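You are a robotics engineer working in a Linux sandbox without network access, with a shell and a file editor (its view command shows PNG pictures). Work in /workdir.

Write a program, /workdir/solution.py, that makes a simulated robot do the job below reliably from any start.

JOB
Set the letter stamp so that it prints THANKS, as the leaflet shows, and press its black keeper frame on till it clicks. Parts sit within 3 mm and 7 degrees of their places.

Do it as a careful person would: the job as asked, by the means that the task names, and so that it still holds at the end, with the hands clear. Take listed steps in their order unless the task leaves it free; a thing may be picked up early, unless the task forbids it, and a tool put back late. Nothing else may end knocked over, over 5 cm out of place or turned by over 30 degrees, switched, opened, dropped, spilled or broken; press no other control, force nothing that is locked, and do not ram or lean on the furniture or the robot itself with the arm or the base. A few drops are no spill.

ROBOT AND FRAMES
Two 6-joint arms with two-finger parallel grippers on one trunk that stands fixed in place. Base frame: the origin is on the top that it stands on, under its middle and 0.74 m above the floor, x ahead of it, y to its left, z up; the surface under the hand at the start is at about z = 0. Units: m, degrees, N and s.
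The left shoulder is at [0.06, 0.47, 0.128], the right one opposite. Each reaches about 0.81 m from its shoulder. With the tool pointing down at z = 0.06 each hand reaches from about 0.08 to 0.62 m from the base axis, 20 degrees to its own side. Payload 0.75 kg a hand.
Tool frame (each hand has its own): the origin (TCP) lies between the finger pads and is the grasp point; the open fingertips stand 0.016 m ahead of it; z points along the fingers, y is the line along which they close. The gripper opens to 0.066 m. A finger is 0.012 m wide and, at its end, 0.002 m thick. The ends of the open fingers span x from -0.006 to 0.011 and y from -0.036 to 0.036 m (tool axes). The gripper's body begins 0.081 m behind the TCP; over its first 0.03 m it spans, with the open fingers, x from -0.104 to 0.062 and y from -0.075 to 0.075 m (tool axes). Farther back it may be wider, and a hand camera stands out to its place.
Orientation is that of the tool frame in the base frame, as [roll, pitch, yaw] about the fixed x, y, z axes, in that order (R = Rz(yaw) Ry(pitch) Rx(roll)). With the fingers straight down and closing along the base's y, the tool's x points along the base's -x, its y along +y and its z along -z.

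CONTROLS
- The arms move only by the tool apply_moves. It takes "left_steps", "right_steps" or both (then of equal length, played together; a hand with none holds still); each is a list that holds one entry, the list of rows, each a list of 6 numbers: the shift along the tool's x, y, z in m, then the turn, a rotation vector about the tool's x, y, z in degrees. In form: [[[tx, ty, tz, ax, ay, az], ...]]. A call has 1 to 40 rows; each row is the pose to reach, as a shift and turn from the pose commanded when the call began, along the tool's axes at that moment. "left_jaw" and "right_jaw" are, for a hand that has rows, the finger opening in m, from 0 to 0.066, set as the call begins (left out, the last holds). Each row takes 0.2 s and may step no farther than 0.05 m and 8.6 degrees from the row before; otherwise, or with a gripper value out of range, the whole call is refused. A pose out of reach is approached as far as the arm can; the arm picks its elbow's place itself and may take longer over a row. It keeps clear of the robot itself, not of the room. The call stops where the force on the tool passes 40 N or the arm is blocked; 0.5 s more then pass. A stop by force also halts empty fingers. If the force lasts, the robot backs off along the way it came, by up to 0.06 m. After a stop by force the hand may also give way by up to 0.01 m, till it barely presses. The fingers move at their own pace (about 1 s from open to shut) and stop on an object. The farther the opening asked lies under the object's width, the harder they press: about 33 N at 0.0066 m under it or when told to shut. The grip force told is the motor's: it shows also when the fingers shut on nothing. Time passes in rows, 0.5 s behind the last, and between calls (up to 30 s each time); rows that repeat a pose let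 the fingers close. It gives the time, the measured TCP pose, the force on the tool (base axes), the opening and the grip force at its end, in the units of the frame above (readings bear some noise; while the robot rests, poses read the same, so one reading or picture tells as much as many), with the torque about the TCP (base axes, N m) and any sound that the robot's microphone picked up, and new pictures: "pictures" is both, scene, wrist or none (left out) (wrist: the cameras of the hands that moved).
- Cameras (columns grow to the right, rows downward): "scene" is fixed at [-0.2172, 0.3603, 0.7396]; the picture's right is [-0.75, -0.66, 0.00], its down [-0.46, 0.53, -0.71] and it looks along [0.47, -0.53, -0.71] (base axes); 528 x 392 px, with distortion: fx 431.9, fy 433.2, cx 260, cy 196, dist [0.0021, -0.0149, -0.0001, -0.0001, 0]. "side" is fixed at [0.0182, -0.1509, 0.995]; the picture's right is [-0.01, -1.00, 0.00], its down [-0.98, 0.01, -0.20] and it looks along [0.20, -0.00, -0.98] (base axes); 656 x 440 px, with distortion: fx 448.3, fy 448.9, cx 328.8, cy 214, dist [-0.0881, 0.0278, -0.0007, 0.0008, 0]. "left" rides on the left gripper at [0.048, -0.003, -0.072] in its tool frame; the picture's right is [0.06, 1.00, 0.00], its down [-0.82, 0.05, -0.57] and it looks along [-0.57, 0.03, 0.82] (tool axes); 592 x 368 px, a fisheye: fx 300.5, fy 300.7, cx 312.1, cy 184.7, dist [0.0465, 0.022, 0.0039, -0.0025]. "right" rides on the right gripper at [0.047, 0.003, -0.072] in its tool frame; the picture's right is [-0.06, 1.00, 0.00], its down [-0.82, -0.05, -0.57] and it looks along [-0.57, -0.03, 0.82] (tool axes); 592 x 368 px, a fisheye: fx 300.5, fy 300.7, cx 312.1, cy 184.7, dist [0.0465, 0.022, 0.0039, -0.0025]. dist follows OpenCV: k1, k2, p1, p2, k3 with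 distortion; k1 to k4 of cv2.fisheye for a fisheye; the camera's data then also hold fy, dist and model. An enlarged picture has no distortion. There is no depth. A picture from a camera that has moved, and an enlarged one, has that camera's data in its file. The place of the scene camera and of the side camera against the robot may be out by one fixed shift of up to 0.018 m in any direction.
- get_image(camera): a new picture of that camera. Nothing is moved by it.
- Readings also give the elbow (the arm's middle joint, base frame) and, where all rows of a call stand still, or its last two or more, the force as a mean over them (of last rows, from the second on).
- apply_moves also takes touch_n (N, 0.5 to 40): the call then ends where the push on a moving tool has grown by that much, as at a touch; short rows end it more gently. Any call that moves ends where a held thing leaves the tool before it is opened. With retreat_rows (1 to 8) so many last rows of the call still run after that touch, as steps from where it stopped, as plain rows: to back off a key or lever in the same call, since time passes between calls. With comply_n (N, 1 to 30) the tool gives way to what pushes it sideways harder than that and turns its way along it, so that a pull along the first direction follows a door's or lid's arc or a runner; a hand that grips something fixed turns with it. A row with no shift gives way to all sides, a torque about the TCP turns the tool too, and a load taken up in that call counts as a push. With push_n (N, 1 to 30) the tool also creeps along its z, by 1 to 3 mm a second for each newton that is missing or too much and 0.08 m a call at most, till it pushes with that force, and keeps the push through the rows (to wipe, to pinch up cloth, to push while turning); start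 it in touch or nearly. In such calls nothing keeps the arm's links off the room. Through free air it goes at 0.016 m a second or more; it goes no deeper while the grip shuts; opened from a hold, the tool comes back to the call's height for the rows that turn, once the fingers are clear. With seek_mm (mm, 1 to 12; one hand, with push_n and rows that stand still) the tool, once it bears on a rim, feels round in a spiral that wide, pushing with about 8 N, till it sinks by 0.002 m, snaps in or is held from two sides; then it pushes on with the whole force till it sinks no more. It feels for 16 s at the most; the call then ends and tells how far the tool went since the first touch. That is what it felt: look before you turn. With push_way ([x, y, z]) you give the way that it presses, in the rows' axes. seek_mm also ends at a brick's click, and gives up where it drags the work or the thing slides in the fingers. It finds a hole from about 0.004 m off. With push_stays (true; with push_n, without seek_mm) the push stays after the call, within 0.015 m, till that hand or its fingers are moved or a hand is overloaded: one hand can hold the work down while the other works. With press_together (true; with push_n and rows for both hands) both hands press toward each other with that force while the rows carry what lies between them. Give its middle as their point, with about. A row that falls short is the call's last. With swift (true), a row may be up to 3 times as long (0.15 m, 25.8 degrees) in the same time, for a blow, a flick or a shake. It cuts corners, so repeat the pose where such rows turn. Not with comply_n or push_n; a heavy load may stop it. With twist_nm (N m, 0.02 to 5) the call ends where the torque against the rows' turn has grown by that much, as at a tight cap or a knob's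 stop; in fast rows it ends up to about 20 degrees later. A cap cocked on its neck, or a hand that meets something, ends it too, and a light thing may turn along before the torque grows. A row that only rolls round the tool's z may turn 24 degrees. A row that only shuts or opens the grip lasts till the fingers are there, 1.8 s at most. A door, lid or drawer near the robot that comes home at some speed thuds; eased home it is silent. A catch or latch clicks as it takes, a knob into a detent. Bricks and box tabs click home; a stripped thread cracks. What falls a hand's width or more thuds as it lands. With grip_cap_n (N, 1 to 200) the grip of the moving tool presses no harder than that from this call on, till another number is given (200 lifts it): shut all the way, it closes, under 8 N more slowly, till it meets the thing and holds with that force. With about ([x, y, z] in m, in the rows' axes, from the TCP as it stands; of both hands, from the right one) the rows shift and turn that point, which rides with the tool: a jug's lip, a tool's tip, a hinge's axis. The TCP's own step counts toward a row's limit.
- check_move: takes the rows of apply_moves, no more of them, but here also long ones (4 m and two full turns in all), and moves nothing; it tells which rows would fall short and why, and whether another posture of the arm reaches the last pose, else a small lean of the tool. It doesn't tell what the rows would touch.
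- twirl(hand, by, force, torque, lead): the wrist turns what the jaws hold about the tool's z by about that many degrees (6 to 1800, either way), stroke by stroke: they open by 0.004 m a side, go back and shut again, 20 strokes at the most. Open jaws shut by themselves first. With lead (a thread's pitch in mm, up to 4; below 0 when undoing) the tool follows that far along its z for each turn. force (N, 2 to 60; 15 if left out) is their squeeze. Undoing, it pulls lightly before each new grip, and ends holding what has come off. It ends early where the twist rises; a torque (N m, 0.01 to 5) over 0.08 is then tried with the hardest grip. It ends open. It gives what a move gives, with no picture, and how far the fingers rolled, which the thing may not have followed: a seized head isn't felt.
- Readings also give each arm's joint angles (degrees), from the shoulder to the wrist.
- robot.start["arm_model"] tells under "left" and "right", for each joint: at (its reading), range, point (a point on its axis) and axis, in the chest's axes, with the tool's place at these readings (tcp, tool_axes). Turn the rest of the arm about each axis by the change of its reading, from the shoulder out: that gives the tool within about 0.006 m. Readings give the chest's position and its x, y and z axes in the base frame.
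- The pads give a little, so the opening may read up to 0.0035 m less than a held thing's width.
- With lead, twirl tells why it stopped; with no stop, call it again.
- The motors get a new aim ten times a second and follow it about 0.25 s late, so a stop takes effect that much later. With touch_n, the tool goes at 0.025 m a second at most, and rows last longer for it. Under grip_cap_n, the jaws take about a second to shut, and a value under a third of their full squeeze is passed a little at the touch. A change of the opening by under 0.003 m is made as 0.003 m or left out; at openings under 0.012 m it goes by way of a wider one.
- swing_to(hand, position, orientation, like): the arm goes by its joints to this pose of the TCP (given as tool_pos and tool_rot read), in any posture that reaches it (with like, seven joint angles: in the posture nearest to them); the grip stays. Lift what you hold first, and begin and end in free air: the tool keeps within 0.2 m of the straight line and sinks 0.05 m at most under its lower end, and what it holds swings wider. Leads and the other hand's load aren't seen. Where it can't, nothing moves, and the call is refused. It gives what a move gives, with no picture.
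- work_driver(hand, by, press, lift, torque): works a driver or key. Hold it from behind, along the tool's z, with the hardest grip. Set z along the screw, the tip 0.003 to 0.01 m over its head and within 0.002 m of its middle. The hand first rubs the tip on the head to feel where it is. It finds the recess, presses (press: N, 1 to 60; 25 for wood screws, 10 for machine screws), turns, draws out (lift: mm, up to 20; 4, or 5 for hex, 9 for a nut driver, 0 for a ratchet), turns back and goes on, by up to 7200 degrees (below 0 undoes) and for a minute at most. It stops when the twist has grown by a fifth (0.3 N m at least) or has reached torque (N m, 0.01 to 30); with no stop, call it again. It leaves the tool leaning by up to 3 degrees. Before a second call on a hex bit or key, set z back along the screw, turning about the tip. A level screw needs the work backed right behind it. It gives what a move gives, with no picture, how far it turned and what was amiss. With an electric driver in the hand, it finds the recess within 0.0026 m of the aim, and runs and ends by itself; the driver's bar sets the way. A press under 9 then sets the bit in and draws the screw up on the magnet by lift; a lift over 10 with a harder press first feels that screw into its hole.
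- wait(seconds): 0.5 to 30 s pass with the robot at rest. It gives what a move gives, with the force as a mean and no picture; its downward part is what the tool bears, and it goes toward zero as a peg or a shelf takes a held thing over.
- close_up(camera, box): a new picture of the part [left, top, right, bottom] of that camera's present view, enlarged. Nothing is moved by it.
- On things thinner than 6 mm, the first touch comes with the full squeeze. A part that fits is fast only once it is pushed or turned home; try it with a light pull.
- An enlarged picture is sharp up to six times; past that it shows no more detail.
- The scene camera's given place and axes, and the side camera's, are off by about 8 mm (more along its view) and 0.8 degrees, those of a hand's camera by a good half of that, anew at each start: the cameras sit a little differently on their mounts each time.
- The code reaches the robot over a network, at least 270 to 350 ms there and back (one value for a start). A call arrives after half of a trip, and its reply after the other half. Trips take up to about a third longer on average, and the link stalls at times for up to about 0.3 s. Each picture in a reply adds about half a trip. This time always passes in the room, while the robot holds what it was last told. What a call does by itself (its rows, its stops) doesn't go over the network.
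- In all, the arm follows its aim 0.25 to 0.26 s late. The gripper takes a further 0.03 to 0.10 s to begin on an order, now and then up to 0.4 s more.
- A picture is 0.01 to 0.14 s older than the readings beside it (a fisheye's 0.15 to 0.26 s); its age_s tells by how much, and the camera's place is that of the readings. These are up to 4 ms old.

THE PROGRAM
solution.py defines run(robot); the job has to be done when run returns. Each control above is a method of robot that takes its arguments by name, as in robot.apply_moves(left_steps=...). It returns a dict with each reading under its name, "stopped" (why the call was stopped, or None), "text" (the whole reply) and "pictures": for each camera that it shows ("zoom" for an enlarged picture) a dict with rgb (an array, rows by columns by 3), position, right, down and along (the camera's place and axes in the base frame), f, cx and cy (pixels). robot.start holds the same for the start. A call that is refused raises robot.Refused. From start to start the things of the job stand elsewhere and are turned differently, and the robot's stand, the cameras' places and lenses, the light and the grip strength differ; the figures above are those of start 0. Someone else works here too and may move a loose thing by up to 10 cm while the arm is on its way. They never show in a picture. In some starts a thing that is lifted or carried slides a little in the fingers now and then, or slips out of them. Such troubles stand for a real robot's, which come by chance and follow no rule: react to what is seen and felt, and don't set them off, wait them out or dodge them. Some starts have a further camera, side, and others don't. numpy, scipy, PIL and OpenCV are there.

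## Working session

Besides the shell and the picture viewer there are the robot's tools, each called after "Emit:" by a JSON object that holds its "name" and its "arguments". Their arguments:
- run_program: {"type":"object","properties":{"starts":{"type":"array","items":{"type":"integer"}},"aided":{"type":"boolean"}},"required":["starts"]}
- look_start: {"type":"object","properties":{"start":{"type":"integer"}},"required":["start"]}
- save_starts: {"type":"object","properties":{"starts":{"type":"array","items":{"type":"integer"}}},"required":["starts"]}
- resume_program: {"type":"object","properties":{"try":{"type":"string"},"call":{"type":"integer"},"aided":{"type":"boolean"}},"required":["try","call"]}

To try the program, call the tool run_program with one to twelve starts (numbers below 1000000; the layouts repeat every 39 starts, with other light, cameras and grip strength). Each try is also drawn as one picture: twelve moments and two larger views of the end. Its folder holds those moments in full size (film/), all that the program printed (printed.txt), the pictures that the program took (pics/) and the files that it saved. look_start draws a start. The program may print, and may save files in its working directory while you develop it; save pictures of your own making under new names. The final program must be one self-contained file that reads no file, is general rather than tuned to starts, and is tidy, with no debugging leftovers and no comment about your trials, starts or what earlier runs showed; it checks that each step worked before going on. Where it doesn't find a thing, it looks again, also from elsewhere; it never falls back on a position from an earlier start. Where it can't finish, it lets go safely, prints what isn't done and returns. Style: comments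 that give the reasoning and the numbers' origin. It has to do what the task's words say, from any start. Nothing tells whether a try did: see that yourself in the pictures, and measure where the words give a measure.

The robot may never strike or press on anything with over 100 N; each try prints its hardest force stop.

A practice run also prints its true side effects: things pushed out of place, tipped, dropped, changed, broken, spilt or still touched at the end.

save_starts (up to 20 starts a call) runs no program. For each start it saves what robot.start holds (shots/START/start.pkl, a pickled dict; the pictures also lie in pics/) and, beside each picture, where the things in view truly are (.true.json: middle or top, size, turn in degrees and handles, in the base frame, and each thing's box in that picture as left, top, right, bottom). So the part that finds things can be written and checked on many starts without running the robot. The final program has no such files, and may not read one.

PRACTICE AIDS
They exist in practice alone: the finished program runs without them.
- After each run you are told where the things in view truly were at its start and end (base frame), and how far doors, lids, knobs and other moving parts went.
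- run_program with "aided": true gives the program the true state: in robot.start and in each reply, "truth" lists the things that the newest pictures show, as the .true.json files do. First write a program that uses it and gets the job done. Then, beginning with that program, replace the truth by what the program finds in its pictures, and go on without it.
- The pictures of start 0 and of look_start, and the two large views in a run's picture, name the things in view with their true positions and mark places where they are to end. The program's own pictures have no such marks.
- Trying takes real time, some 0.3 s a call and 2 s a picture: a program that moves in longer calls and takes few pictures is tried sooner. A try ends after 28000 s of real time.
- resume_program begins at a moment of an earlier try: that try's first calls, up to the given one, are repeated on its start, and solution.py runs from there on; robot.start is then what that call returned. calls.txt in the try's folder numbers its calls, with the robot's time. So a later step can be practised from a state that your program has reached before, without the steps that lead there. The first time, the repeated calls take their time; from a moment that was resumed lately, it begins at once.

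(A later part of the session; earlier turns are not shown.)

```bash
cd /workdir && cat src/68_plan.py src/65_arm.py
```

```text
# ---------------------------------------------------------------- choosing grasps

Grasp = namedtuple("Grasp", "cost hand pose width crosswise")      # pose: the tool's in the thing's frame
Leg = namedtuple("Leg", "cost grasp target")
NO_WAY = Leg(np.inf, None, None)

PAD = np.array([4.5, 0, 11]) * MM      # the middle of what the fingers touch, in the tool's frame
FINGERTIPS = np.array([[-0.3, 0, 15.5], [9.5, 0, 15.5]]) * MM
SPARE = 11 * MM                        # the fingers open this much wider than a thing


def grasps_of(places, widths, pitches=range(-30, 31, 10)):
    """Grasps at places (x, z, cost), closing crosswise (along the thing's y) and, with a second width,
    lengthwise. The tool may lean about the line along which it closes."""
    return [Grasp(cost + 0.05 * (pitch < 0), hand,
                  pose(x * MM, 0, z * MM, (90 * way + turn) * DEG, pitch * DEG) @ DOWN @ pose(*-PAD), width * MM, way == 0)
            for hand in HANDS for x, z, cost in places for way, width in enumerate(widths) for turn in (0, 180) for pitch in pitches]


# The fingertips end 5 mm over a block's flange, so they clear the mount when it is seated.
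GRASPS = dict.fromkeys(WORD, grasps_of([(0, 18.5, 0), (0, 24, 1.5)], (19, 15)))
# They end 4 mm under the thin keeper, so it can slide some way without falling, or else just over what it lies on.
GRASPS["keeper"] = grasps_of([(0, 0.5, 0), (0, 5.5, 1.5), (0, 7, 3)], (42,))
# The keeper is pressed with the open fingers astride the letters: in the middle and, failing that, toward either
# end. These poses are in the mount's frame and stand about 6 mm over the keeper's rails.
PRESSES = [grasps_of([(x, 41.5, abs(x - places[0]) / 15) for x in places], (19,))
           for places in ((0, -22, 22, -44, 44), (44, 22), (-44, -22))]


# Where a thing may be set down on its way: the stretch of table that both arms reach.
STOPS = [(x, y) for x in (0.15, 0.19, 0.23, 0.27) for y in (-0.16, -0.1, -0.05, 0.0, 0.05, 0.1)]
STOP_COST = 3.0


def cheapest(options):
    return sorted((option for option in options if option.cost < np.inf), key=lambda option: option.cost)


def overhang(tool):
    """How high over its place a thing must be let go for the fingertips to stay clear; tool is in the thing's frame."""
    return max(0.0, 0.7 * MM - apply(tool, FINGERTIPS)[:, 2].min())


def strained(obstacles, T, grasps, letting_go=False):
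    """The grasps that can be had on a thing at T, cheapest first, with the strain there added to their cost."""
    def strain(grasp):
        return obstacles.strain(grasp.hand, raised(T @ grasp.pose, letting_go and overhang(grasp.pose)), grasp.width + SPARE)
    return cheapest(grasp._replace(cost=grasp.cost + strain(grasp)) for grasp in grasps)


def best_leg(obstacles, grasps, targets, letting_go=True):
    legs = [Leg(grasp.cost, grasp, T) for T in targets for grasp in strained(obstacles, T, grasps, letting_go)]
    return (cheapest(legs) + [NO_WAY])[0]


def lies_free(obstacles, name, T):
    """Whether a thing set down at T has bare table under it and for 8 mm round it."""
    low, high = (f(np.vstack(SHAPES[name].corners), 0) for f in (np.min, np.max))
    under = np.mgrid[low[0]:high[0]:0.004, low[1]:high[1]:0.004, 0:1].reshape(3, -1).T
    return obstacles.gap(apply(T, under), obstacles.wide) >= 0


def free_stops(obstacles, name):
    stops = [pose(x, y, 0, yaw * DEG) for x, y in STOPS for yaw in range(0, 360, 45)]
    return [T for T in stops if lies_free(obstacles, name, T)]


def plan_carry(obstacles, name, grasps, seats):
    """The first leg of the best way to seat a thing, beginning with one of some grasps: straight there, or by
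    way of a stop on the table where the other arm takes it over or it is taken another way round.
    Only a crosswise grasp leaves the fingers room between the letters."""
    best = best_leg(obstacles, [g for g in grasps if g.crosswise], seats)
    if best.cost > STOP_COST:
        last = cheapest(g for T in seats for g in strained(obstacles, T, [g for g in GRASPS[name] if g.crosswise], True))[:24]
        for stop in free_stops(obstacles, name):
            first = best_leg(obstacles, grasps[:12], [stop])
            if first.cost + STOP_COST < best.cost:
                cost = first.cost + STOP_COST + best_leg(obstacles, last, [stop], letting_go=False).cost
                best = first._replace(cost=cost) if cost < best.cost else best
    return best


def seats_of(mount, name):
    """The poses in which a letter or the keeper is right on a mount."""
    seat = pose(z=MOUNT_TOP) if name == "keeper" else pose(POCKETS[WORD.index(name)] * MM, 0, MOUNT_TOP - POCKET_DEPTH)
    either_way = name == "keeper" or name in SAME_UPSIDE_DOWN
    return [mount @ seat @ pose(yaw=yaw) for yaw in ((0, np.pi) if either_way else (0,))]


# ---------------------------------------------------------------- moving an arm

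class Setback(Exception):
    """A step went wrong in a way that a fresh look and another go may mend."""


class Lost(Setback):
    def __init__(self, name):
        super().__init__(f"{name} is not where it was")
        self.name = name


class Askew(Setback):
    def __init__(self, name):
        super().__init__(f"it can't be seen how {name} sits in the fingers")


def in_rows(start, end):
    """Even steps from one pose to another, none beyond what a row may go (0.05 m and 8.6 degrees)."""
    twist = to_twist(inverse(start) @ end)
    count = int(max(norm(twist[:3]) / 0.048, norm(twist[3:]) / (8.2 * DEG))) + 1
    return [start @ from_twist(twist * (k + 1) / count) for k in range(count)]


class Arm:
    """Takes true tool poses and tells the motors what gets them there, allowing for the joints' errors,
    their sag and their friction. A joint stops short of its aim, so it is led in the way it goes."""

    COMPLIANCE = np.array([0, 0.21, 0.17, 0.7, 0.7, 0]) * DEG      # a joint's give for each N m

    def __init__(self, robot, belief, hand):
        self.robot, self.belief, self.hand = robot, belief, hand
        self.grasp, self.heard = None, ""
        self.read(robot.start)
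        self.lose_track()

    def read(self, reply):
        measured = pose(*reply[self.hand + "_tool_pos"], *np.radians(reply[self.hand + "_tool_rot"][::-1]))
        self.reply, self.reading, self.width = reply, joints_for(self.hand, measured), reply[self.hand + "_width"]
        self.heard += reply.get("heard") or ""
        self.belief.moved(self.hand, self.reading, self.width)

    def lose_track(self):
        """At the start and after a stop, the commanded pose is known only to be near the measured one."""
        self.aim, self.goal = tool_pose(self.hand, self.reading), self.reading
        self.way, self.trim, self.aim_known = np.zeros(6), np.zeros(6), False

    @property
    def pose(self):
        return self.belief.pose(self.hand)

    @property
    def held(self):
        return [name for name in self.belief.things if self.belief.carrier(name) == self.hand]

    def readings_for(self, T):
        return joints_for(self.hand, T, least_bend=12 * DEG) - self.belief.joint_errors(self.hand)

    def aim_for(self, q, way):
        # Degrees of sag and play, fitted to slow moves of each joint in both directions.
        fore = FOREARM * np.sin(q[1] + q[2])
        reach = fore + UPPER_ARM * np.sin(q[1]) + ELBOW_OFFSET * np.cos(q[1])
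        sag = np.array([0, 2.6 * reach, 1.6 * fore, 0, 0, 0]) * DEG
        play = np.array([0.4, 1.7 * reach, 0.65, 0.15, 0.22, 0.35]) * DEG
        return tool_pose(self.hand, q + way * (play + self.trim) - sag)

    def send(self, aims, jaw=None, **options):
        if jaw is not None:
            options[self.hand + "_jaw"] = float(jaw)
        aims = [T for start, end in zip([self.aim] + aims, aims) for T in in_rows(start, end)]
        for first in range(0, len(aims), 40):
            part = aims[first:first + 40]
            rows = [(to_twist(inverse(self.aim) @ T) / [1, 1, 1, DEG, DEG, DEG]).tolist() for T in part]
            try:
                self.read(self.robot.apply_moves(**{self.hand + "_steps": [rows]}, **options))
                self.aim, stopped = part[-1], self.reply["stopped"]
            except self.robot.Refused as why:
                stopped = str(why)
            if stopped:
                self.lose_track()
                raise Setback(stopped)

    def follow(self, postures, **options):
        """Go through postures, given as joint readings, and come to rest at the last."""
        way, aims = np.zeros(6), []
        for q in postures:
            going = abs(q - self.goal) > 0.05 * DEG
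            way, self.goal = np.where(going, np.sign(q - self.goal), way), np.where(going, q, self.goal)
            aims.append(self.aim_for(q, way))
        # The joints that bear no weight would creep on under their lead, so it is taken off them.
        self.goal, self.way = postures[-1], way * [0, 1, 1, 0, 1, 0]
        self.send(aims + [aims[-1], self.aim_for(self.goal, self.way)], **options)
        return way

    def line(self, start, goal, step=0.025):
        return [self.readings_for(T) for T in path_between(self.hand, start, goal, step)]

    def travel(self, corners, jaw=None):
        """Go through tool poses, pausing at each so that no corner is cut, to one in free air."""
        postures, last = [], self.pose
        for T in corners:
            if norm(to_twist(inverse(last) @ T)) > MM or not postures:
                postures += self.line(last, T)
                postures.append(postures[-1])
            last = T
        self.trim = np.zeros(6)
        self.follow(postures[:-1], jaw=jaw)
        if not self.aim_known:
            with suppress(self.robot.Refused):
                self.robot.swing_to(hand=self.hand, position=self.aim[:3, 3].tolist(), like=self.reply[self.hand + "_joint angles"],
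                                    orientation=Rotation.from_matrix(self.aim[:3, :3]).as_euler("xyz", degrees=True).tolist())
                self.aim_known = True
            self.follow([self.goal])

    def rise(self, dz, step=0.012, **options):
        """Straight up or down from the last goal."""
        start = tool_pose(self.hand, self.goal + self.belief.joint_errors(self.hand))
        self.follow(self.line(start, raised(start, dz), step), **options)

    def press(self, *forces):
        """Push on what the tool rests on with each force in turn; gives the force read at the end. Each joint
        is wound up by its own share of the load, since merely aiming lower would also push the work aside."""
        heights = np.array([tool_pose(self.hand, self.goal + 1e-4 * unit)[2, 3] for unit in np.eye(6)])
        levers = (tool_pose(self.hand, self.goal)[2, 3] - heights) / 1e-4
        self.send([self.aim_for(self.goal + self.COMPLIANCE * levers * force, self.way) for force in forces + forces[-1:] * 2])
        return self.reply[self.hand + "_ft_force"][2]

    def miss(self, goal, point):
        """How far a point of the tool (tool's frame) lies sideways of its goal; a degree of turn counts as 0.5 mm."""
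        off = apply(self.pose, point) - apply(goal, point)
        return np.hypot(norm(off[:2]), yaw_of(self.pose @ inverse(goal)) / DEG * 0.5 * MM)

    def settle(self, goal, top, point, within):
        """Come down on a goal from the height top, again until the readings agree. Small moves only stick
        and slip, but a whole approach repeats to 0.3 mm, so each one is trimmed by the last one's miss."""
        above = at_height(goal, top)
        run_up = self.readings_for(above) - np.array([0.7, 0, 0, 0.5, 0, 0.9]) * DEG
        for gain in (0.7, 0.4, 0.3, 0.3):
            up = at_height(self.pose, top)
            postures = self.line(self.pose, up) + self.line(up, above) + [run_up] * 2 + [self.readings_for(above)] * 2
            way = self.follow(postures + self.line(above, goal, 0.01))
            if self.miss(goal, point) < within:
                return
            self.trim = np.clip(self.trim + gain * way * (self.goal - self.reading), -DEG, DEG)

    def grip(self, opening):
        self.send([self.aim], jaw=opening)

    def look(self):
        self.send([self.aim], pictures="wrist")
        return View(self.hand, self.reply["pictures"][self.hand], self.reading, self.width, self.held)

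    def look_closer(self, view, name):
        """An enlarged picture of a thing that a view has just shown."""
        pixels = view.project(apply(self.belief.seen_from(view, name), np.vstack(SHAPES[name].corners)))
        size = np.array(view.rgb.shape[1::-1])
        box = np.r_[np.clip(pixels.min(0) - 30, 0, size - 100), np.clip(pixels.max(0) + 30, 100, size)]
        picture = self.robot.close_up(camera=self.hand, box=[int(v) for v in box])["pictures"]["zoom"]
        return View(self.hand, picture, self.reading, self.width, self.held)
```

```bash
cd /workdir && cat src/10_geom.py src/20_shapes.py src/60_room.py
```

```text
from collections import namedtuple
from contextlib import suppress
from functools import lru_cache

import cv2
import numpy as np
from scipy.spatial import ConvexHull
from scipy.spatial.transform import Rotation

MM = 1e-3
DEG = np.pi / 180
HANDS = ("right", "left")


# ---------------------------------------------------------------- poses (4 x 4)

def pose(x=0.0, y=0.0, z=0.0, yaw=0.0, pitch=0.0, roll=0.0):
    """A shift, then Rz(yaw) Ry(pitch) Rx(roll); metres and radians."""
    cy, sy, cp, sp, cr, sr = np.cos(yaw), np.sin(yaw), np.cos(pitch), np.sin(pitch), np.cos(roll), np.sin(roll)
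    return np.array([[cy * cp, cy * sp * sr - sy * cr, cy * sp * cr + sy * sr, x],
                     [sy * cp, sy * sp * sr + cy * cr, sy * sp * cr - cy * sr, y],
                     [-sp, cp * sr, cp * cr, z],
                     [0.0, 0.0, 0.0, 1.0]])


def inverse(T):
    out = np.eye(4)
    out[:3, :3] = T[:3, :3].T
    out[:3, 3] = -T[:3, :3].T @ T[:3, 3]
    return out


def apply(T, points):
    return np.asarray(points) @ T[:3, :3].T + T[:3, 3]


def from_twist(v):
    """The pose with shift v[:3] and rotation vector v[3:]."""
    T = np.eye(4)
    T[:3, :3] = cv2.Rodrigues(np.array(v[3:], float))[0]
    T[:3, 3] = v[:3]
    return T


def to_twist(T):
    return np.r_[T[:3, 3], Rotation.from_matrix(T[:3, :3]).as_rotvec()]


def raised(T, dz):
    return pose(z=dz) @ T


def at_height(T, z):
    return raised(T, z - T[2, 3])


def yaw_of(T):
    return np.arctan2(T[1, 0], T[0, 0])


def lean_of(T):
    """Angle between the pose's z axis and the vertical, either way up."""
    return np.arccos(min(1.0, abs(T[2, 2])))


def norm(v):
    return np.linalg.norm(v, axis=-1)


DOWN = pose(pitch=np.pi)      # fingers down, the hand camera looking along +x


# ---------------------------------------------------------------- the arms

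# Link lengths and ranges as robot.start["arm_model"] gives them. Joints are counted
# here in one sense for both arms: base, shoulder, elbow, forearm roll, wrist, hand roll.
SHOULDER = {"left": np.array([0.06, 0.47, 0.128]), "right": np.array([0.06, -0.47, 0.128])}
UPPER_ARM, ELBOW_OFFSET, FOREARM, HAND = 0.3, 0.0596, 0.3, 0.2
# The ranges less a margin for the friction lead. The elbow also stays clear of the
# stretched arm (11 degrees), where a millimetre of reach takes degrees of bend.
JOINT_MIN = np.array([-170, -100, 27, -80, 15, -171]) * DEG
JOINT_MAX = np.array([170, 66, 170, 80, 122, 171]) * DEG


def tool_pose(hand, q):
    upper = pose(*SHOULDER[hand], q[0], q[1])
    fore = upper @ pose(ELBOW_OFFSET, 0, UPPER_ARM, 0, q[2])
    return fore @ pose(0, 0, FOREARM, q[3], q[4]) @ pose(0, 0, HAND, q[5])


def joints_for(hand, T, least_bend=0.0):
    """Elbow-up joints for a tool pose; the arm is stretched toward one out of reach."""
    wrist = T[:3, 3] - HAND * T[:3, 2] - SHOULDER[hand]
    link, kink = np.hypot(UPPER_ARM, ELBOW_OFFSET), np.arctan2(ELBOW_OFFSET, UPPER_ARM)
    bend = np.arccos(np.clip((wrist @ wrist - link ** 2 - FOREARM ** 2) / (2 * link * FOREARM), -1, np.cos(least_bend)))
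    base = np.arctan2(wrist[1], wrist[0])
    shoulder = (np.arctan2(np.hypot(wrist[0], wrist[1]), wrist[2]) - kink
                - np.arctan2(FOREARM * np.sin(bend), link + FOREARM * np.cos(bend)))
    M = pose(yaw=base, pitch=shoulder + bend + kink)[:3, :3].T @ T[:3, :3]
    return np.array([base, shoulder, bend + kink, np.arctan2(M[1, 2], M[0, 2]),
                     np.arccos(np.clip(M[2, 2], -1, 1)), np.arctan2(M[2, 1], -M[2, 0])])


def path_between(hand, start, goal, step=0.025, turn=5 * DEG):
    """Tool poses from start to goal. The tool goes on an arc round the shoulder (a straight
    line over short ways) and turns as the joints do, so the hand roll never passes its end."""
    q0, q1 = joints_for(hand, start), joints_for(hand, goal)
    ends = np.array([start[:3, 3], goal[:3, 3]]) - SHOULDER[hand]
    polar = np.c_[np.arctan2(ends[:, 1], ends[:, 0]), norm(ends[:, :2]), ends[:, 2]]
    change = polar[1] - polar[0]
    length = norm(change * [polar[:, 1].max(), 1, 1])
    dq = q1 - q0
    swing = abs(dq[0] - dq[5]) + abs(dq[3]) + abs(dq[1] + dq[2] + dq[4])
    count = int(np.ceil(max(length / step, swing / turn, abs(dq[5]) / (1.5 * turn), 1)))
    poses = []
    for share in np.arange(1, count + 1) / count:
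        angle, radius, height = polar[0] + share * change
        T = tool_pose(hand, q0 + share * dq)
        T[:3, 3] = SHOULDER[hand] + [radius * np.cos(angle), radius * np.sin(angle), height]
        poses.append(T)
    return poses


# ---------------------------------------------------------------- shapes (given in millimetres)

FAR, NEAR = 1, -1


class Shape:
    """A thing in its own frame: points along its edges, and convex solids that hide what is behind."""

    def __init__(self):
        self.edges = np.zeros((0, 11))      # point, way along, way outward, contrast, side
        self.solids = []                    # the planes of each
        self.corners = []                   # and its corners

    def line(self, start, end, outward, contrast=0, gap=3.0, side=0):
        """contrast is 1 where the thing is brighter than what lies outward, -1 if darker, 0 if either.
        Some edges show only on the side that is FAR from the camera or NEAR it."""
        start, way = np.array(start, float), np.subtract(end, start)
        count = max(2, int(round(norm(way) / gap)))
        points = (start + (np.arange(count)[:, None] + 0.5) / count * way) * MM
        rest = np.r_[way / norm(way), np.divide(outward, norm(outward)), contrast, side]
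        self.edges = np.vstack([self.edges, np.c_[points, np.tile(rest, (count, 1))]])

    def rim(self, x, length, width, z, corner=0.5, hole=False, **kind):
        """A level rectangle round (x, 0), without its rounded corners."""
        a, b, out = length / 2, width / 2, -1 if hole else 1
        for s in (-1, 1):
            self.line((x - a + corner, s * b, z), (x + a - corner, s * b, z), (0, s * out, 0), **kind)
            self.line((x + s * a, corner - b, z), (x + s * a, b - corner, z), (s * out, 0, 0), **kind)

    def solid(self, corners):
        corners = np.array(corners) * MM
        planes = np.unique(ConvexHull(corners).equations.round(7), axis=0)
        self.solids.append(planes + [0, 0, 0, 0.05 * MM])      # a hair smaller, so its own edges show
        self.corners.append(corners)

    def box(self, x, y, length, width, bottom, top):
        self.solid([(x + a * length / 2, y + b * width / 2, z) for a in (-1, 1) for b in (-1, 1) for z in (bottom, top)])


# All sizes were measured in enlarged pictures. A block's letter has its top toward +y.
PLATE_TOP, BLOCK_TOP = 28.4 * MM, 30 * MM
MOUNT_TOP, POCKET_DEPTH, PIN_TOP = 25 * MM, 9 * MM, 31 * MM
KEEPER_REST, KEEPER_THICKNESS = 12 * MM, 6 * MM
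POCKETS = np.array([55, 33, 11, -11, -33, -55])

# The letters as seen from above, that is mirrored: strokes 2.4 mm wide within 10.8 x 14 mm.
STROKES = {
    "T": [[(-5, 5.8), (5, 5.8)], [(0, 6), (0, -7)]],
    "H": [[(-4, 7), (-4, -7)], [(4, 7), (4, -7)], [(-4, 0), (4, 0)]],
    "A": [[(-4.2, -7), (0, 7), (4.2, -7)], [(-2.8, -2.8), (2.8, -2.8)]],
    "N": [[(-4.1, 7), (-4.1, -7), (4.1, 7), (4.1, -7)]],
    "K": [[(4, 7), (4, -7)], [(3, -0.5), (-4.2, 7)], [(1, 1.3), (-4.1, -7)]],
    "S": [[(-3.3, 4), (-1.9, 5.3), (0.2, 5.8), (2.4, 5.2), (3.9, 3), (3.2, 1.2), (1.7, 0.3), (-1.7, -0.3),
           (-3.2, -1.2), (-3.9, -3), (-2.4, -5.2), (-0.2, -5.8), (1.9, -5.3), (3.3, -4)]],
    "E": [[(-4.5, 5.8), (4, 5.8), (4, -5.8), (-4.5, -5.8)], [(4, 0), (-3, 0)]],
    "Y": [[(-4.1, 7), (0, -0.5), (4.1, 7)], [(0, 0), (0, -7)]],
}
WORD = "THANKS"               # in the leaflet's order; the first goes into the first of POCKETS
SAME_UPSIDE_DOWN = "HNS"


def ink(letter, stroke=2.4):
    """A letter drawn at ten pixels a millimetre round the middle of a square of 25 mm."""
    image = np.zeros((250, 250), np.uint8)
    cv2.polylines(image, [np.rint(np.array(s) * 10 + 125).astype(np.int32) for s in STROKES[letter]], False, 1, round(stroke * 10))
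    return np.pad(image[55:196, 71:180], ((55, 54), (71, 70)))


def add_face(shape, letter, x=0.0, z=0.0):
    """The white plate of a block that stands at (x, 0, z), and the dark letter raised on it."""
    shape.rim(x, 14, 18, z + 28.2, gap=1.5)
    shape.box(x, 0, 15, 19, z, z + 27.6)
    shape.box(x, 0, 14, 18, z + 27.6, z + 28.2)
    for contour in cv2.findContours(ink(letter), cv2.RETR_LIST, cv2.CHAIN_APPROX_NONE)[0]:
        corners = cv2.approxPolyDP(contour, 2, True)[:, 0] / 10 - (12.5 - x, 12.5)
        for start, end in zip(corners, np.roll(corners, -1, 0)):
            if norm(end - start) > 2.6:
                outward = (start[1] - end[1], end[0] - start[0], 0)
                for height, side in ((30, FAR), (28.4, NEAR)):
                    shape.line((*start, z + height), (*end, z + height), outward, contrast=-1, gap=2, side=side)


def block_shape(letter):
    shape = Shape()
    add_face(shape, letter)
    shape.rim(0, 18, 22, 9, gap=2, side=FAR)
    shape.rim(0, 18, 22, 2.6, gap=2)
    for a in (-1, 1):
        for b in (-1, 1):
            shape.line((9 * a, 11 * b, 3), (9 * a, 11 * b, 8.6), (a, b, 0), gap=2)
    shape.box(0, 0, 18, 22, 2.6, 9)
    return shape


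@lru_cache(maxsize=None)
def mount_shape(letters=""):
    """The mount with some letters set. Their faces are all that shows of it through the keeper's windows."""
    shape = Shape()
    for letter in letters:
        add_face(shape, letter, POCKETS[WORD.index(letter)], (MOUNT_TOP - POCKET_DEPTH) / MM)
    shape.rim(0, 166, 42, 25, contrast=1, corner=6, gap=4)
    shape.rim(0, 166, 42, 0, corner=6, gap=8)
    for x in POCKETS:
        shape.rim(x, 18.6, 22.6, 25, contrast=1, hole=True)
    shape.box(0, 0, 166, 42, 0, 25)
    return shape


def keeper_shape():
    shape = Shape()
    for z in (0, 6):
        shape.rim(0, 166, 42, z, corner=6, gap=5, side=FAR * (z > 0))
        for x in POCKETS:
            shape.rim(x, 17, 21, z, hole=True, gap=4, side=FAR * (z > 0))
    for s in (-1, 1):
        shape.box(0, s * 15.75, 166, 10.5, 0, 6)
        shape.box(s * 73.25, 0, 19.5, 42, 0, 6)
    for x in POCKETS[1:] + 11:
        shape.box(x, 0, 5, 42, 0, 6)
    return shape


SHAPES = {"mount": mount_shape(), "keeper": keeper_shape(), **{letter: block_shape(letter) for letter in STROKES}}


@lru_cache(maxsize=None)
def fingers_shape(opening):
    """Both fingers in the tool's frame at an opening in millimetres, as the hand cameras show them."""
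    shape = Shape()
    for s in (-1, 1):
        def at(x, y, z):
            return np.array([x, s * (opening / 2 + y), z])
        back, front = at(9.4, 2.2, 15.5), at(-0.3, 0, 15.5)
        shape.line(back, at(16.9, 17.5, -21), (1, 0.5 * s, 0.5), contrast=-1)
        shape.line(front, at(-19.8, 5.4, -39), (-1, -s, 0), contrast=-1, gap=4)
        shape.line(at(6.5, 0, 15.5), at(0.7, 0, 15.5), (0, -s, 0.5), contrast=-1, gap=1)
        shape.solid([at(x, y, 15.4) for x in (-0.2, 9.3) for y in (0.1, 2.1)]
                    + [at(x, y, -60) for x, y in ((-27, 7.6), (-27, 33), (24, 7.6), (24, 33))])
        shape.solid([at(x, y, z) for x, z in ((0, -30), (15, -31), (24, -41), (36, -70), (-27, -70)) for y in (5, 35)])
    return shape


def camera_in_tool(hand):
    """A hand camera's nominal pose in its tool's frame."""
    s = 1 if hand == "right" else -1
    along = np.array([-0.574, -0.0345 * s, 0.818])
    down = np.cross(along, [-0.06 * s, 0.998, 0])
    axes = np.array([np.cross(down, along), down, along])
    T = pose(47.5 * MM, 2.5 * s * MM, -71.5 * MM)
    T[:3, :3] = (axes / norm(axes)[:, None]).T
    return T


CAMERA = {hand: camera_in_tool(hand) for hand in HANDS}


# ---------------------------------------------------------------- what is in the way

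LEAFLET_RISE, LEAFLET_TOP = 2.0, 0.27      # it leans back by 27 degrees
TALL_CLUTTER, LOW_CLUTTER = 0.145, 0.032   # the chalkboard's height; and a block's, which is more than a ball's
TRUNK_RADIUS = 0.035


def survey_clutter(belief, views):
    """How high the things that are not part of the job stand over each cell of the table."""
    tint, seen = TABLE.mosaic(belief, views, 0, tints)
    covered = seen & (norm(tint) > NOT_TABLE) & (grown(heights_of(belief, belief.things), 0.016) == 0)
    covered = cv2.morphologyEx(covered.astype(np.uint8), cv2.MORPH_OPEN, np.ones((5, 5)))
    heights = np.zeros(covered.shape, np.float32)
    # Nothing can be set down on the keeper's cradle or on the robot's flat feet.
    heights[heights_of(belief, ["keeper"]) > 0] = 0.006
    for middle, radius in (((0, 0), 0.06), (SHOULDER["left"][:2], 0.13), (SHOULDER["right"][:2], 0.13)):
        away = norm(TABLE.grid - middle)
        heights[away < radius - 0.015], covered[away < radius + 0.01] = 0.02, 0
    count, labels = cv2.connectedComponents(covered)
    for label in range(1, count):
        part = labels == label
        places = TABLE.grid[part]
        if np.ptp(places[:, 1]) > 0.3:
            rows = np.flatnonzero(part.any(1))
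            front = TABLE.grid[rows, part[rows].argmax(1)].astype(np.float32)
            dx, dy, x, y = cv2.fitLine(front, cv2.DIST_WELSCH, 0.003, 1e-4, 1e-3).ravel()
            behind = (TABLE.grid - (x, y)) @ np.array([dy, -dx]) * np.sign(dy)
            beside = (TABLE.grid - (x, y)) @ np.array([dx, dy])
            part = (beside > beside[part].min()) & (beside < beside[part].max())
            heights = np.maximum(heights, np.clip(behind * LEAFLET_RISE, 0, LEAFLET_TOP) * part)
        else:
            heights[part] = TALL_CLUTTER if len(places) * TABLE.cell ** 2 > 0.045 ** 2 else LOW_CLUTTER
    return grown(heights.astype(np.float32), 0.008)


def grown(heights, margin):
    size = 2 * int(round(margin / TABLE.cell)) + 1
    return cv2.dilate(heights, cv2.getStructuringElement(cv2.MORPH_ELLIPSE, (size, size)))


def heights_of(belief, names):
    heights = np.zeros(TABLE.grid.shape[:2], np.float32)
    solids = [apply(belief.pose(name), corners) for name in names for corners in SHAPES[name].corners]
    for corners in sorted(solids, key=lambda c: c[:, 2].max()):
        outline = cv2.convexHull(np.rint((corners[:, :2] - TABLE.low) / TABLE.cell * 8).astype(np.int32))
        cv2.fillConvexPoly(heights, outline, float(corners[:, 2].max()), shift=3)
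    return heights


@lru_cache(maxsize=None)
def hand_points(opening):
    """Points over the fingers at an opening, the gripper's body and the wrist, in the tool's frame."""
    points = []
    for back in (0, 6, 12, 18, 26, 36, 50, 70):
        for x in np.linspace(-0.3 - 0.36 * back, 9.5 + 0.2 * back, 4):
            points += [(x, s * (opening / MM / 2 + y), 15.5 - back) for s in (-1, 1) for y in (0.1 * back, 2.2 + 0.42 * back)]
    points += [(x, y, z) for x in np.linspace(-104, 62, 9) for y in np.linspace(-75, 75, 9) for z in (-81, -111)]
    points += [(x, y, -65) for x in (35, 65) for y in (-22, 0, 22)]      # the camera
    points += [(55 * np.cos(a), 55 * np.sin(a), z) for a in np.arange(12) * 30 * DEG for z in (-150, -200)]
    return np.array(points) * MM


class Obstacles:
    """The clutter and all but some of the job's things, to judge tool poses against."""

    def __init__(self, belief, clutter, without=()):
        self.belief = belief
        standing = [name for name in belief.things if name not in without and belief.carrier(name) not in (*without, *HANDS)]
        self.heights = np.maximum(clutter, heights_of(belief, standing))
        self.near, self.wide = grown(self.heights, 0.002), grown(self.heights, 0.008)

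    def gap(self, points, heights):
        return (points[:, 2] - heights[TABLE.index(points)]).min()

    def margins(self, hand, T, points):
        """The room left to each joint's end, the trunk and the wall; 1 or more is comfortable, below 0 impossible."""
        q = joints_for(hand, T) - self.belief.joint_errors(hand)
        joints = np.minimum(q - JOINT_MIN, JOINT_MAX - q) / (np.array([10, 10, 30, 20, 15, 10]) * DEG)
        # Reaching close in, the upper arm leans back. It would meet the wall beside the robot at 0.29.
        lean_back = np.sin(q[1]) * np.sin(q[0]) * np.sign(SHOULDER[hand][1])
        return np.r_[joints, (norm(points[:, :2]).min() - TRUNK_RADIUS) / 0.03, (0.25 - lean_back) / 0.1]

    def strain(self, hand, T, opening):
        """How awkward a pose near the table is, with the way down to it; infinite if it can't be taken."""
        points, hover = apply(T, hand_points(opening)), at_height(T, max(T[2, 3], TRAVEL_HEIGHT))
        margins = self.margins(hand, T, points)
        if margins.min() < 0 or self.gap(points, self.near) < 0.5 * MM:
            return np.inf
        margins = np.minimum(margins, self.margins(hand, hover, points))
        if margins.min() < 0:
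            return np.inf
        # A nearly stretched arm is soft and lands millimetres off, so the elbow counts most.
        cramp = np.maximum(1 - margins, 0) ** 2 @ [1, 1, 8, 1, 1, 1, 1, 1]
        return cramp + (self.gap(points, self.wide) < 0.5 * MM) + (lean_of(T) / (25 * DEG)) ** 2

    def route(self, hand, start, goal, carried):
        """Corners of the lowest clear way between two tool poses, or None. carried: points riding with the tool."""
        middle = joints_for(hand, start) / 2 + joints_for(hand, goal) / 2
        side = np.sign(SHOULDER[hand][1])
        detour = pose(0.27, 0.15 * side, 0, -side * 57 * DEG - middle[5]) @ DOWN      # free of wall, trunk and leaflet
        lowest = max(TRAVEL_HEIGHT, min(start[2, 3], goal[2, 3]))
        for z in lowest + np.array([0, 0.04, 0.08, 0.13]):
            for via in ([], [detour]):
                corners = [at_height(start, max(z, start[2, 3]))] + [at_height(T, z) for T in via] + [at_height(goal, max(z, goal[2, 3]))]
                way = [T for a, b in zip(corners, corners[1:]) for T in path_between(hand, a, b)]
                if all(self.passable(hand, T, carried) for T in way[:-1]):
                    return corners + [goal]
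        return None

    def passable(self, hand, T, carried):
        points = apply(T, carried)
        margins = np.delete(self.margins(hand, T, points), 2)      # an arm at full stretch just passes farther in
        return margins.min() > -0.15 and self.gap(points, self.wide) > 0


TRAVEL_HEIGHT = 0.09      # of the TCP: whatever hangs from it then clears the set stamp by 14 mm
```

```bash
cd /workdir && cat src/30_sight.py src/40_belief.py
```

```text
# ---------------------------------------------------------------- fitting a shape to a picture

class View:
    """A picture of a hand camera. Plain pictures are fisheye and enlarged ones pinhole;
    both have the camera's own axes: x right, y down, z along."""

    def __init__(self, hand, picture, joints, width, held=()):
        self.hand, self.lens, self.joints, self.width, self.held = hand, picture, joints, width, list(held)
        self.rgb = picture["rgb"].astype(np.float32)
        self.smooth = cv2.GaussianBlur(self.rgb, (0, 0), 0.8)

    def project(self, points):
        lens, depth = self.lens, np.maximum(points[..., 2], 1e-4)
        scale = 1 / depth
        if lens.get("model") == "fisheye":
            off = np.maximum(norm(points[..., :2]), 1e-9)
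            angle = np.arctan2(off, depth)
            scale = angle * np.polyval(np.r_[lens["dist"][::-1], 1], angle ** 2) / off
        return points[..., :2] * scale[..., None] * [lens["f"], lens.get("fy", lens["f"])] + [lens["cx"], lens["cy"]]

    def contains(self, pixels, margin=1):
        return ((pixels > margin) & (pixels < np.array(self.rgb.shape[1::-1]) - 1 - margin)).all(-1)

    def sample(self, image, pixels):
        return cv2.remap(image, pixels.astype(np.float32), None, cv2.INTER_LINEAR, borderMode=cv2.BORDER_REPLICATE)


def hidden(points, scene):
    """Which points (camera frame) lie behind a solid of the scene, a list of (shape, pose)."""
    out = np.zeros(len(points), bool)
    for shape, T in scene:
        eye = inverse(T)[:3, 3]
        rays = points @ T[:3, :3]
        for planes in shape.solids:
            rate = planes[:, :3] @ rays.T
            share = -(planes[:, :3] @ eye + planes[:, 3])[:, None] / np.where(rate == 0, 1e-12, rate)
            enters = np.where(rate < 0, share, 0).max(0)
            leaves = np.where(rate < 0, 1, share).min(0)
            out |= enters < np.minimum(leaves, 1)
    return out


class Outline:
    """The edges of a shape that show in a view when it has the pose T in the camera's frame."""

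    def __init__(self, view, shape, T, scene):
        points, along, outward = (shape.edges[:, k:k + 3] for k in (0, 3, 6))
        here = apply(T, points)
        pixels = view.project(here)
        shown = view.contains(pixels, 4) & ~hidden(here, [(shape, T)])
        shown &= shape.edges[:, 10] * ((inverse(T)[:3, 3] - points) * outward).sum(1) <= 0
        for way in (-1, 1):      # an edge right beside another thing's outline would be mistaken for it
            shown &= ~hidden(apply(T, points + way * 0.8 * MM * (outward + along)), scene)
        points, along, outward, here = points[shown], along[shown], outward[shown], here[shown]
        self.view, self.pixels, self.contrast = view, pixels[shown], shape.edges[shown, 9]
        # How a point's picture moves as the point moves along the shape's axes.
        flow = np.stack([view.project(here + 1e-5 * axis) - self.pixels for axis in T[:3, :3].T], -1) / 1e-5
        self.along = np.einsum("nij,nj->ni", flow, along)
        self.along /= norm(self.along)[:, None] + 1e-9
        self.across = self.along[:, ::-1] * [1, -1]
        gain = np.einsum("ni,nij->nj", self.across, flow)
        side = np.where((gain * outward).sum(1) < 0, -1, 1)[:, None]
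        self.across, gain = self.across * side, gain * side
        self.slope = np.c_[gain, np.cross(points, gain)]      # pixels outward for a twist of the shape
        self.scale = view.lens["f"] / norm(T[:3, 3])          # pixels a metre

    def strengths(self, reach):
        """Colour change a pixel across each edge, every half pixel from -reach to reach."""
        steps = np.arange(-2 * reach - 1, 2 * reach + 2)[None, :, None] / 2
        line = self.pixels[:, None] + steps * self.across[:, None]
        colours = np.mean([self.view.sample(self.view.smooth, line + k * self.along[:, None]) for k in (-2, 0, 2)], 0)
        change = colours[:, 2:] - colours[:, :-2]
        return norm(change) * (self.contrast[:, None] * change.sum(2) <= 0)

    def offsets(self, reach):
        """How far outward the picture's edge lies from each predicted one; nan where there is none."""
        strength = self.strengths(reach)
        steps = np.arange(-2 * reach, 2 * reach + 1) / 2
        peak = np.zeros_like(strength)
        peak[:, 1:-1] = (strength[:, 1:-1] >= np.maximum(strength[:, :-2], strength[:, 2:])) * strength[:, 1:-1]
        best = np.clip((np.sqrt(peak) * np.exp(-0.5 * (steps / reach) ** 2)).argmax(1), 1, len(steps) - 2)
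        rows = np.arange(len(best))
        before, top, after = (strength[rows, best + k] for k in (-1, 0, 1))
        found = peak[rows, best] > FAINTEST_EDGE
        return np.where(found, steps[best] + 0.25 * (before - after) / np.minimum(before - 2 * top + after, -1e-6), np.nan)


FAINTEST_EDGE = 2.5      # grey levels a pixel; the grain reaches about 2 after smoothing


def best_guess(outline, spread):
    """The likeliest twist, given its covariance spread and how strong the edges are that it lays the outline on.
    The best of many draws are each refined by ever closer draws round them."""
    root = np.linalg.cholesky(spread + 1e-12 * np.eye(6))
    draws, slope = np.random.default_rng(0).standard_normal((5000, 6)), outline.slope @ root
    reach = int(np.clip(3.5 * norm(slope).max(), 3, 90))
    strength = np.sqrt(np.minimum(outline.strengths(reach), 30))

    def merit(tried, blur):
        table = cv2.GaussianBlur(strength, (0, 0), sigmaX=blur + 0.5, sigmaY=0.01)
        columns = np.clip(np.rint(2 * (tried @ slope.T + reach)).astype(int), 0, 4 * reach)
        return table[np.arange(len(table)), columns].sum(-1) / 3 - (tried ** 2).sum(-1) / 2

    best = 1.3 * draws[np.argsort(-merit(1.3 * draws, reach / 8))[:12]]
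    for size, blur in ((0.4, reach / 16), (0.2, reach / 32), (0.08, 0), (0.03, 0)):
        tried = best[:, None] + size * draws[:300]
        best = tried[np.arange(len(best)), merit(tried, blur).argmax(1)]
    return root @ best[merit(best, 0).argmax()]


Fit = namedtuple("Fit", "pose information pull surprise share count")


def align(view, shape, expected, spread, scene, guess=None):
    """Lay a shape's edges on the picture's. Its pose in the camera's frame is expected with
    the covariance spread; a guess is where a search has just shown it. None if too little shows."""
    T = expected if guess is None else guess
    outline = Outline(view, shape, T, scene)
    if len(outline.pixels) < 12:
        return None
    T = T @ from_twist(best_guess(outline, spread if guess is None else GUESS_SPREAD))
    prior = np.linalg.inv(spread + 1e-12 * np.eye(6))
    for millimetres in (1.2, 0.7, 0.4):
        outline = Outline(view, shape, T, scene)
        if len(outline.pixels) < 12:
            return None
        offsets = outline.offsets(int(np.ceil(1.5 + millimetres * MM * outline.scale)))
        found = np.isfinite(offsets)
        slope, offsets = outline.slope[found], offsets[found]
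        noise = np.hypot(0.4, 0.15 * MM * outline.scale)
        away, step = to_twist(inverse(expected) @ T), np.zeros(6)
        for lenience in (3, 2, 1, 1):
            # Neighbouring points share their errors, so each counts for a third.
            weights = 1 / (3 * noise ** 2 + 3 * ((offsets - slope @ step) / lenience) ** 2)
            information = slope.T @ (slope * weights[:, None])
            step = np.linalg.solve(information + prior, slope.T @ (weights * offsets) - prior @ away)
        T = T @ from_twist(step)
    away = to_twist(inverse(expected) @ T)
    count = int((abs(offsets - slope @ step) < 2 * noise).sum())
    return Fit(T, information, prior @ away, away @ prior @ away, count / len(found), count)


def spread_of(shift, height, tilt, turn):
    """Covariance of a twist from its standard deviations, in millimetres and degrees."""
    return np.diag(np.array([shift * MM, shift * MM, height * MM, tilt * DEG, tilt * DEG, turn * DEG]) ** 2)


GUESS_SPREAD = spread_of(1.5, 0, 0, 2.5)


# ---------------------------------------------------------------- what the robot believes

class Belief:
    """A Kalman filter over each arm's joint errors, each hand camera's seat and each thing's pose.

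    The hands truly lie degrees off their readings. Every sighting of a thing that stands level on
    the table tells how far, so the filter calibrates the arms while it tracks the things."""

    JOINT_ERROR = np.array([1, 1, 1, 3, 3, 3]) * DEG      # before any sighting; mostly in the wrist
    DRIFT = 0.12 * DEG                                    # its change over a radian of travel
    CAMERA_ERROR = spread_of(3, 5, 0.35, 0.35)
    TOO_SURPRISING = 40                                   # chi-square of 6 degrees of freedom

    def __init__(self):
        self.slots, self.things, self.joints, self.widths = {}, {}, {}, {}
        self.state, self.spread = np.zeros(0), np.zeros((0, 0))
        self.start_over()

    def start_over(self):
        """Forget all things and all certainty, but keep the arms' errors as the best guess."""
        self.things, errors = {}, self.state.copy()
        for hand in HANDS:
            self.restart(hand, np.diag(self.JOINT_ERROR ** 2))
            self.restart(hand + " camera", self.CAMERA_ERROR)
        self.state[:len(errors)] = errors

    def restart(self, name, spread):
        if name not in self.slots:
            self.slots[name] = slice(len(self.state), len(self.state) + 6)
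            self.state, self.spread = np.pad(self.state, (0, 6)), np.pad(self.spread, (0, 6))
        slot = self.slots[name]
        self.state[slot], self.spread[slot], self.spread[:, slot] = 0, 0, 0
        self.spread[slot, slot] = spread

    def loosen(self, name, spread):
        self.spread[self.slots[name], self.slots[name]] += spread

    def place(self, name, T, spread, carrier=None):
        """Put a thing at the pose T (base frame), from now on riding with a hand or another thing."""
        self.things[name] = (carrier, inverse(self.pose(carrier)) @ T)
        self.restart(name, spread)

    def carrier(self, name):
        return self.things[name][0] if name in self.things else None

    def moved(self, hand, joints, width):
        travel = abs(joints - self.joints.get(hand, joints)).sum()
        self.joints[hand], self.widths[hand] = joints, width
        known = np.diag(self.spread)[self.slots[hand]] < self.JOINT_ERROR ** 2
        self.loosen(hand, np.diag(known * (self.DRIFT ** 2 * travel + (0.02 * DEG) ** 2)))

    def joint_errors(self, hand):
        return self.state[self.slots[hand]]

    def pose(self, name, view=None, state=None):
        """The pose in the base frame of a hand's tool, a camera or a thing; now, or as in a view."""
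        if name is None:
            return np.eye(4)
        own = (self.state if state is None else state)[self.slots[name]]
        if name in HANDS:
            return tool_pose(name, (view.joints if view and view.hand == name else self.joints[name]) + own)
        hand = name.split()[0]
        carrier, seat = self.things.get(name) or (hand, CAMERA[hand])
        return self.pose(carrier, view, state) @ seat @ from_twist(own)

    def camera(self, view, state=None):
        return self.pose(view.hand + " camera", view, state)

    def seen_from(self, view, name, state=None):
        return inverse(self.camera(view, state)) @ self.pose(name, view, state)

    def miss(self, view, name, seen, state):
        """The twist from a pose in a view to where a state has the thing, and its change with the state."""
        def twist(state):
            return to_twist(inverse(seen) @ self.seen_from(view, name, state))
        involved, link = {view.hand, view.hand + " camera"}, name
        while link is not None:
            involved.add(link)
            link = self.carrier(link)
        miss, slopes = twist(state), np.zeros((6, len(state)))
        for link in involved:
            for k in range(len(state))[self.slots[link]]:
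                nudged = state.copy()
                nudged[k] += 1e-6
                slopes[:, k] = (twist(nudged) - miss) / 1e-6
        return miss, slopes

    def shape(self, name, view):
        if name == "mount":
            return mount_shape("".join(letter for letter in WORD if self.carrier(letter) == name))
        return fingers_shape(round(view.width / MM, 1)) if name in HANDS else SHAPES[name]

    def scene(self, view, name):
        """The fingers and the things near the named one, which may hide parts of it."""
        here = self.pose(name, view)[:3, 3]
        near = [n for n in self.things if norm(self.pose(n, view)[:3, 3] - here) < 0.15]
        others = [n for n in near if n != name and not (name == "mount" and n in WORD and self.carrier(n) == name)]
        fingers = [(self.shape(view.hand, view), self.seen_from(view, view.hand))]
        return [] if name in HANDS else fingers + [(SHAPES[n], self.seen_from(view, n)) for n in others]

    def fit(self, view, name, guess=None):
        """Fit a thing (or, by a hand's name, its fingers) in a view; guess is in the camera's frame."""
        expected = self.seen_from(view, name)
        slopes = self.miss(view, name, expected, self.state)[1]
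        return align(view, self.shape(name, view), expected, slopes @ self.spread @ slopes.T, self.scene(view, name), guess)

    def bearing(self, view, name, seen):
        """What a letter spotted from afar (camera's frame) tells: the ray to its face and, roughly, its turn."""
        face = np.array([0, 0, BLOCK_TOP - MM])
        ray = face - inverse(seen)[:3, 3]
        sideways = np.linalg.svd(ray[None])[2][1:] / (0.5 * MM + 0.002 * norm(ray))
        rows = np.vstack([np.c_[sideways, np.cross(face, sideways)], np.eye(6)[5] / (5 * DEG)])
        miss, slopes = self.miss(view, name, seen, self.state)
        prior = np.linalg.inv(slopes @ self.spread @ slopes.T + 1e-12 * np.eye(6))
        left = np.linalg.solve(prior + rows.T @ rows, prior @ miss)
        return Fit(seen, rows.T @ rows, np.zeros(6), miss @ prior @ (miss - left), 1.0, 0)

    def absorb(self, view, name, fit):
        state, unit = self.state, np.eye(len(self.state))
        for _ in range(3):      # relinearised, as the first corrections are several degrees
            miss, slopes = self.miss(view, name, fit.pose, state)
            miss = miss - slopes @ (state - self.state)
            spread = np.linalg.solve(unit + self.spread @ slopes.T @ fit.information @ slopes, self.spread)
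            state = self.state + spread @ slopes.T @ (fit.pull - fit.information @ miss)
        self.state, self.spread = state, (spread + spread.T) / 2

    def observe(self, view, name, guess=None, least=0.6):
        """Fit a thing in a view and, if at least that share of its edges agrees, believe it."""
        fit = self.fit(view, name, guess)
        if fit is None or fit.share < least or fit.surprise > self.TOO_SURPRISING:
            return False
        self.absorb(view, name, fit)
        return True
```

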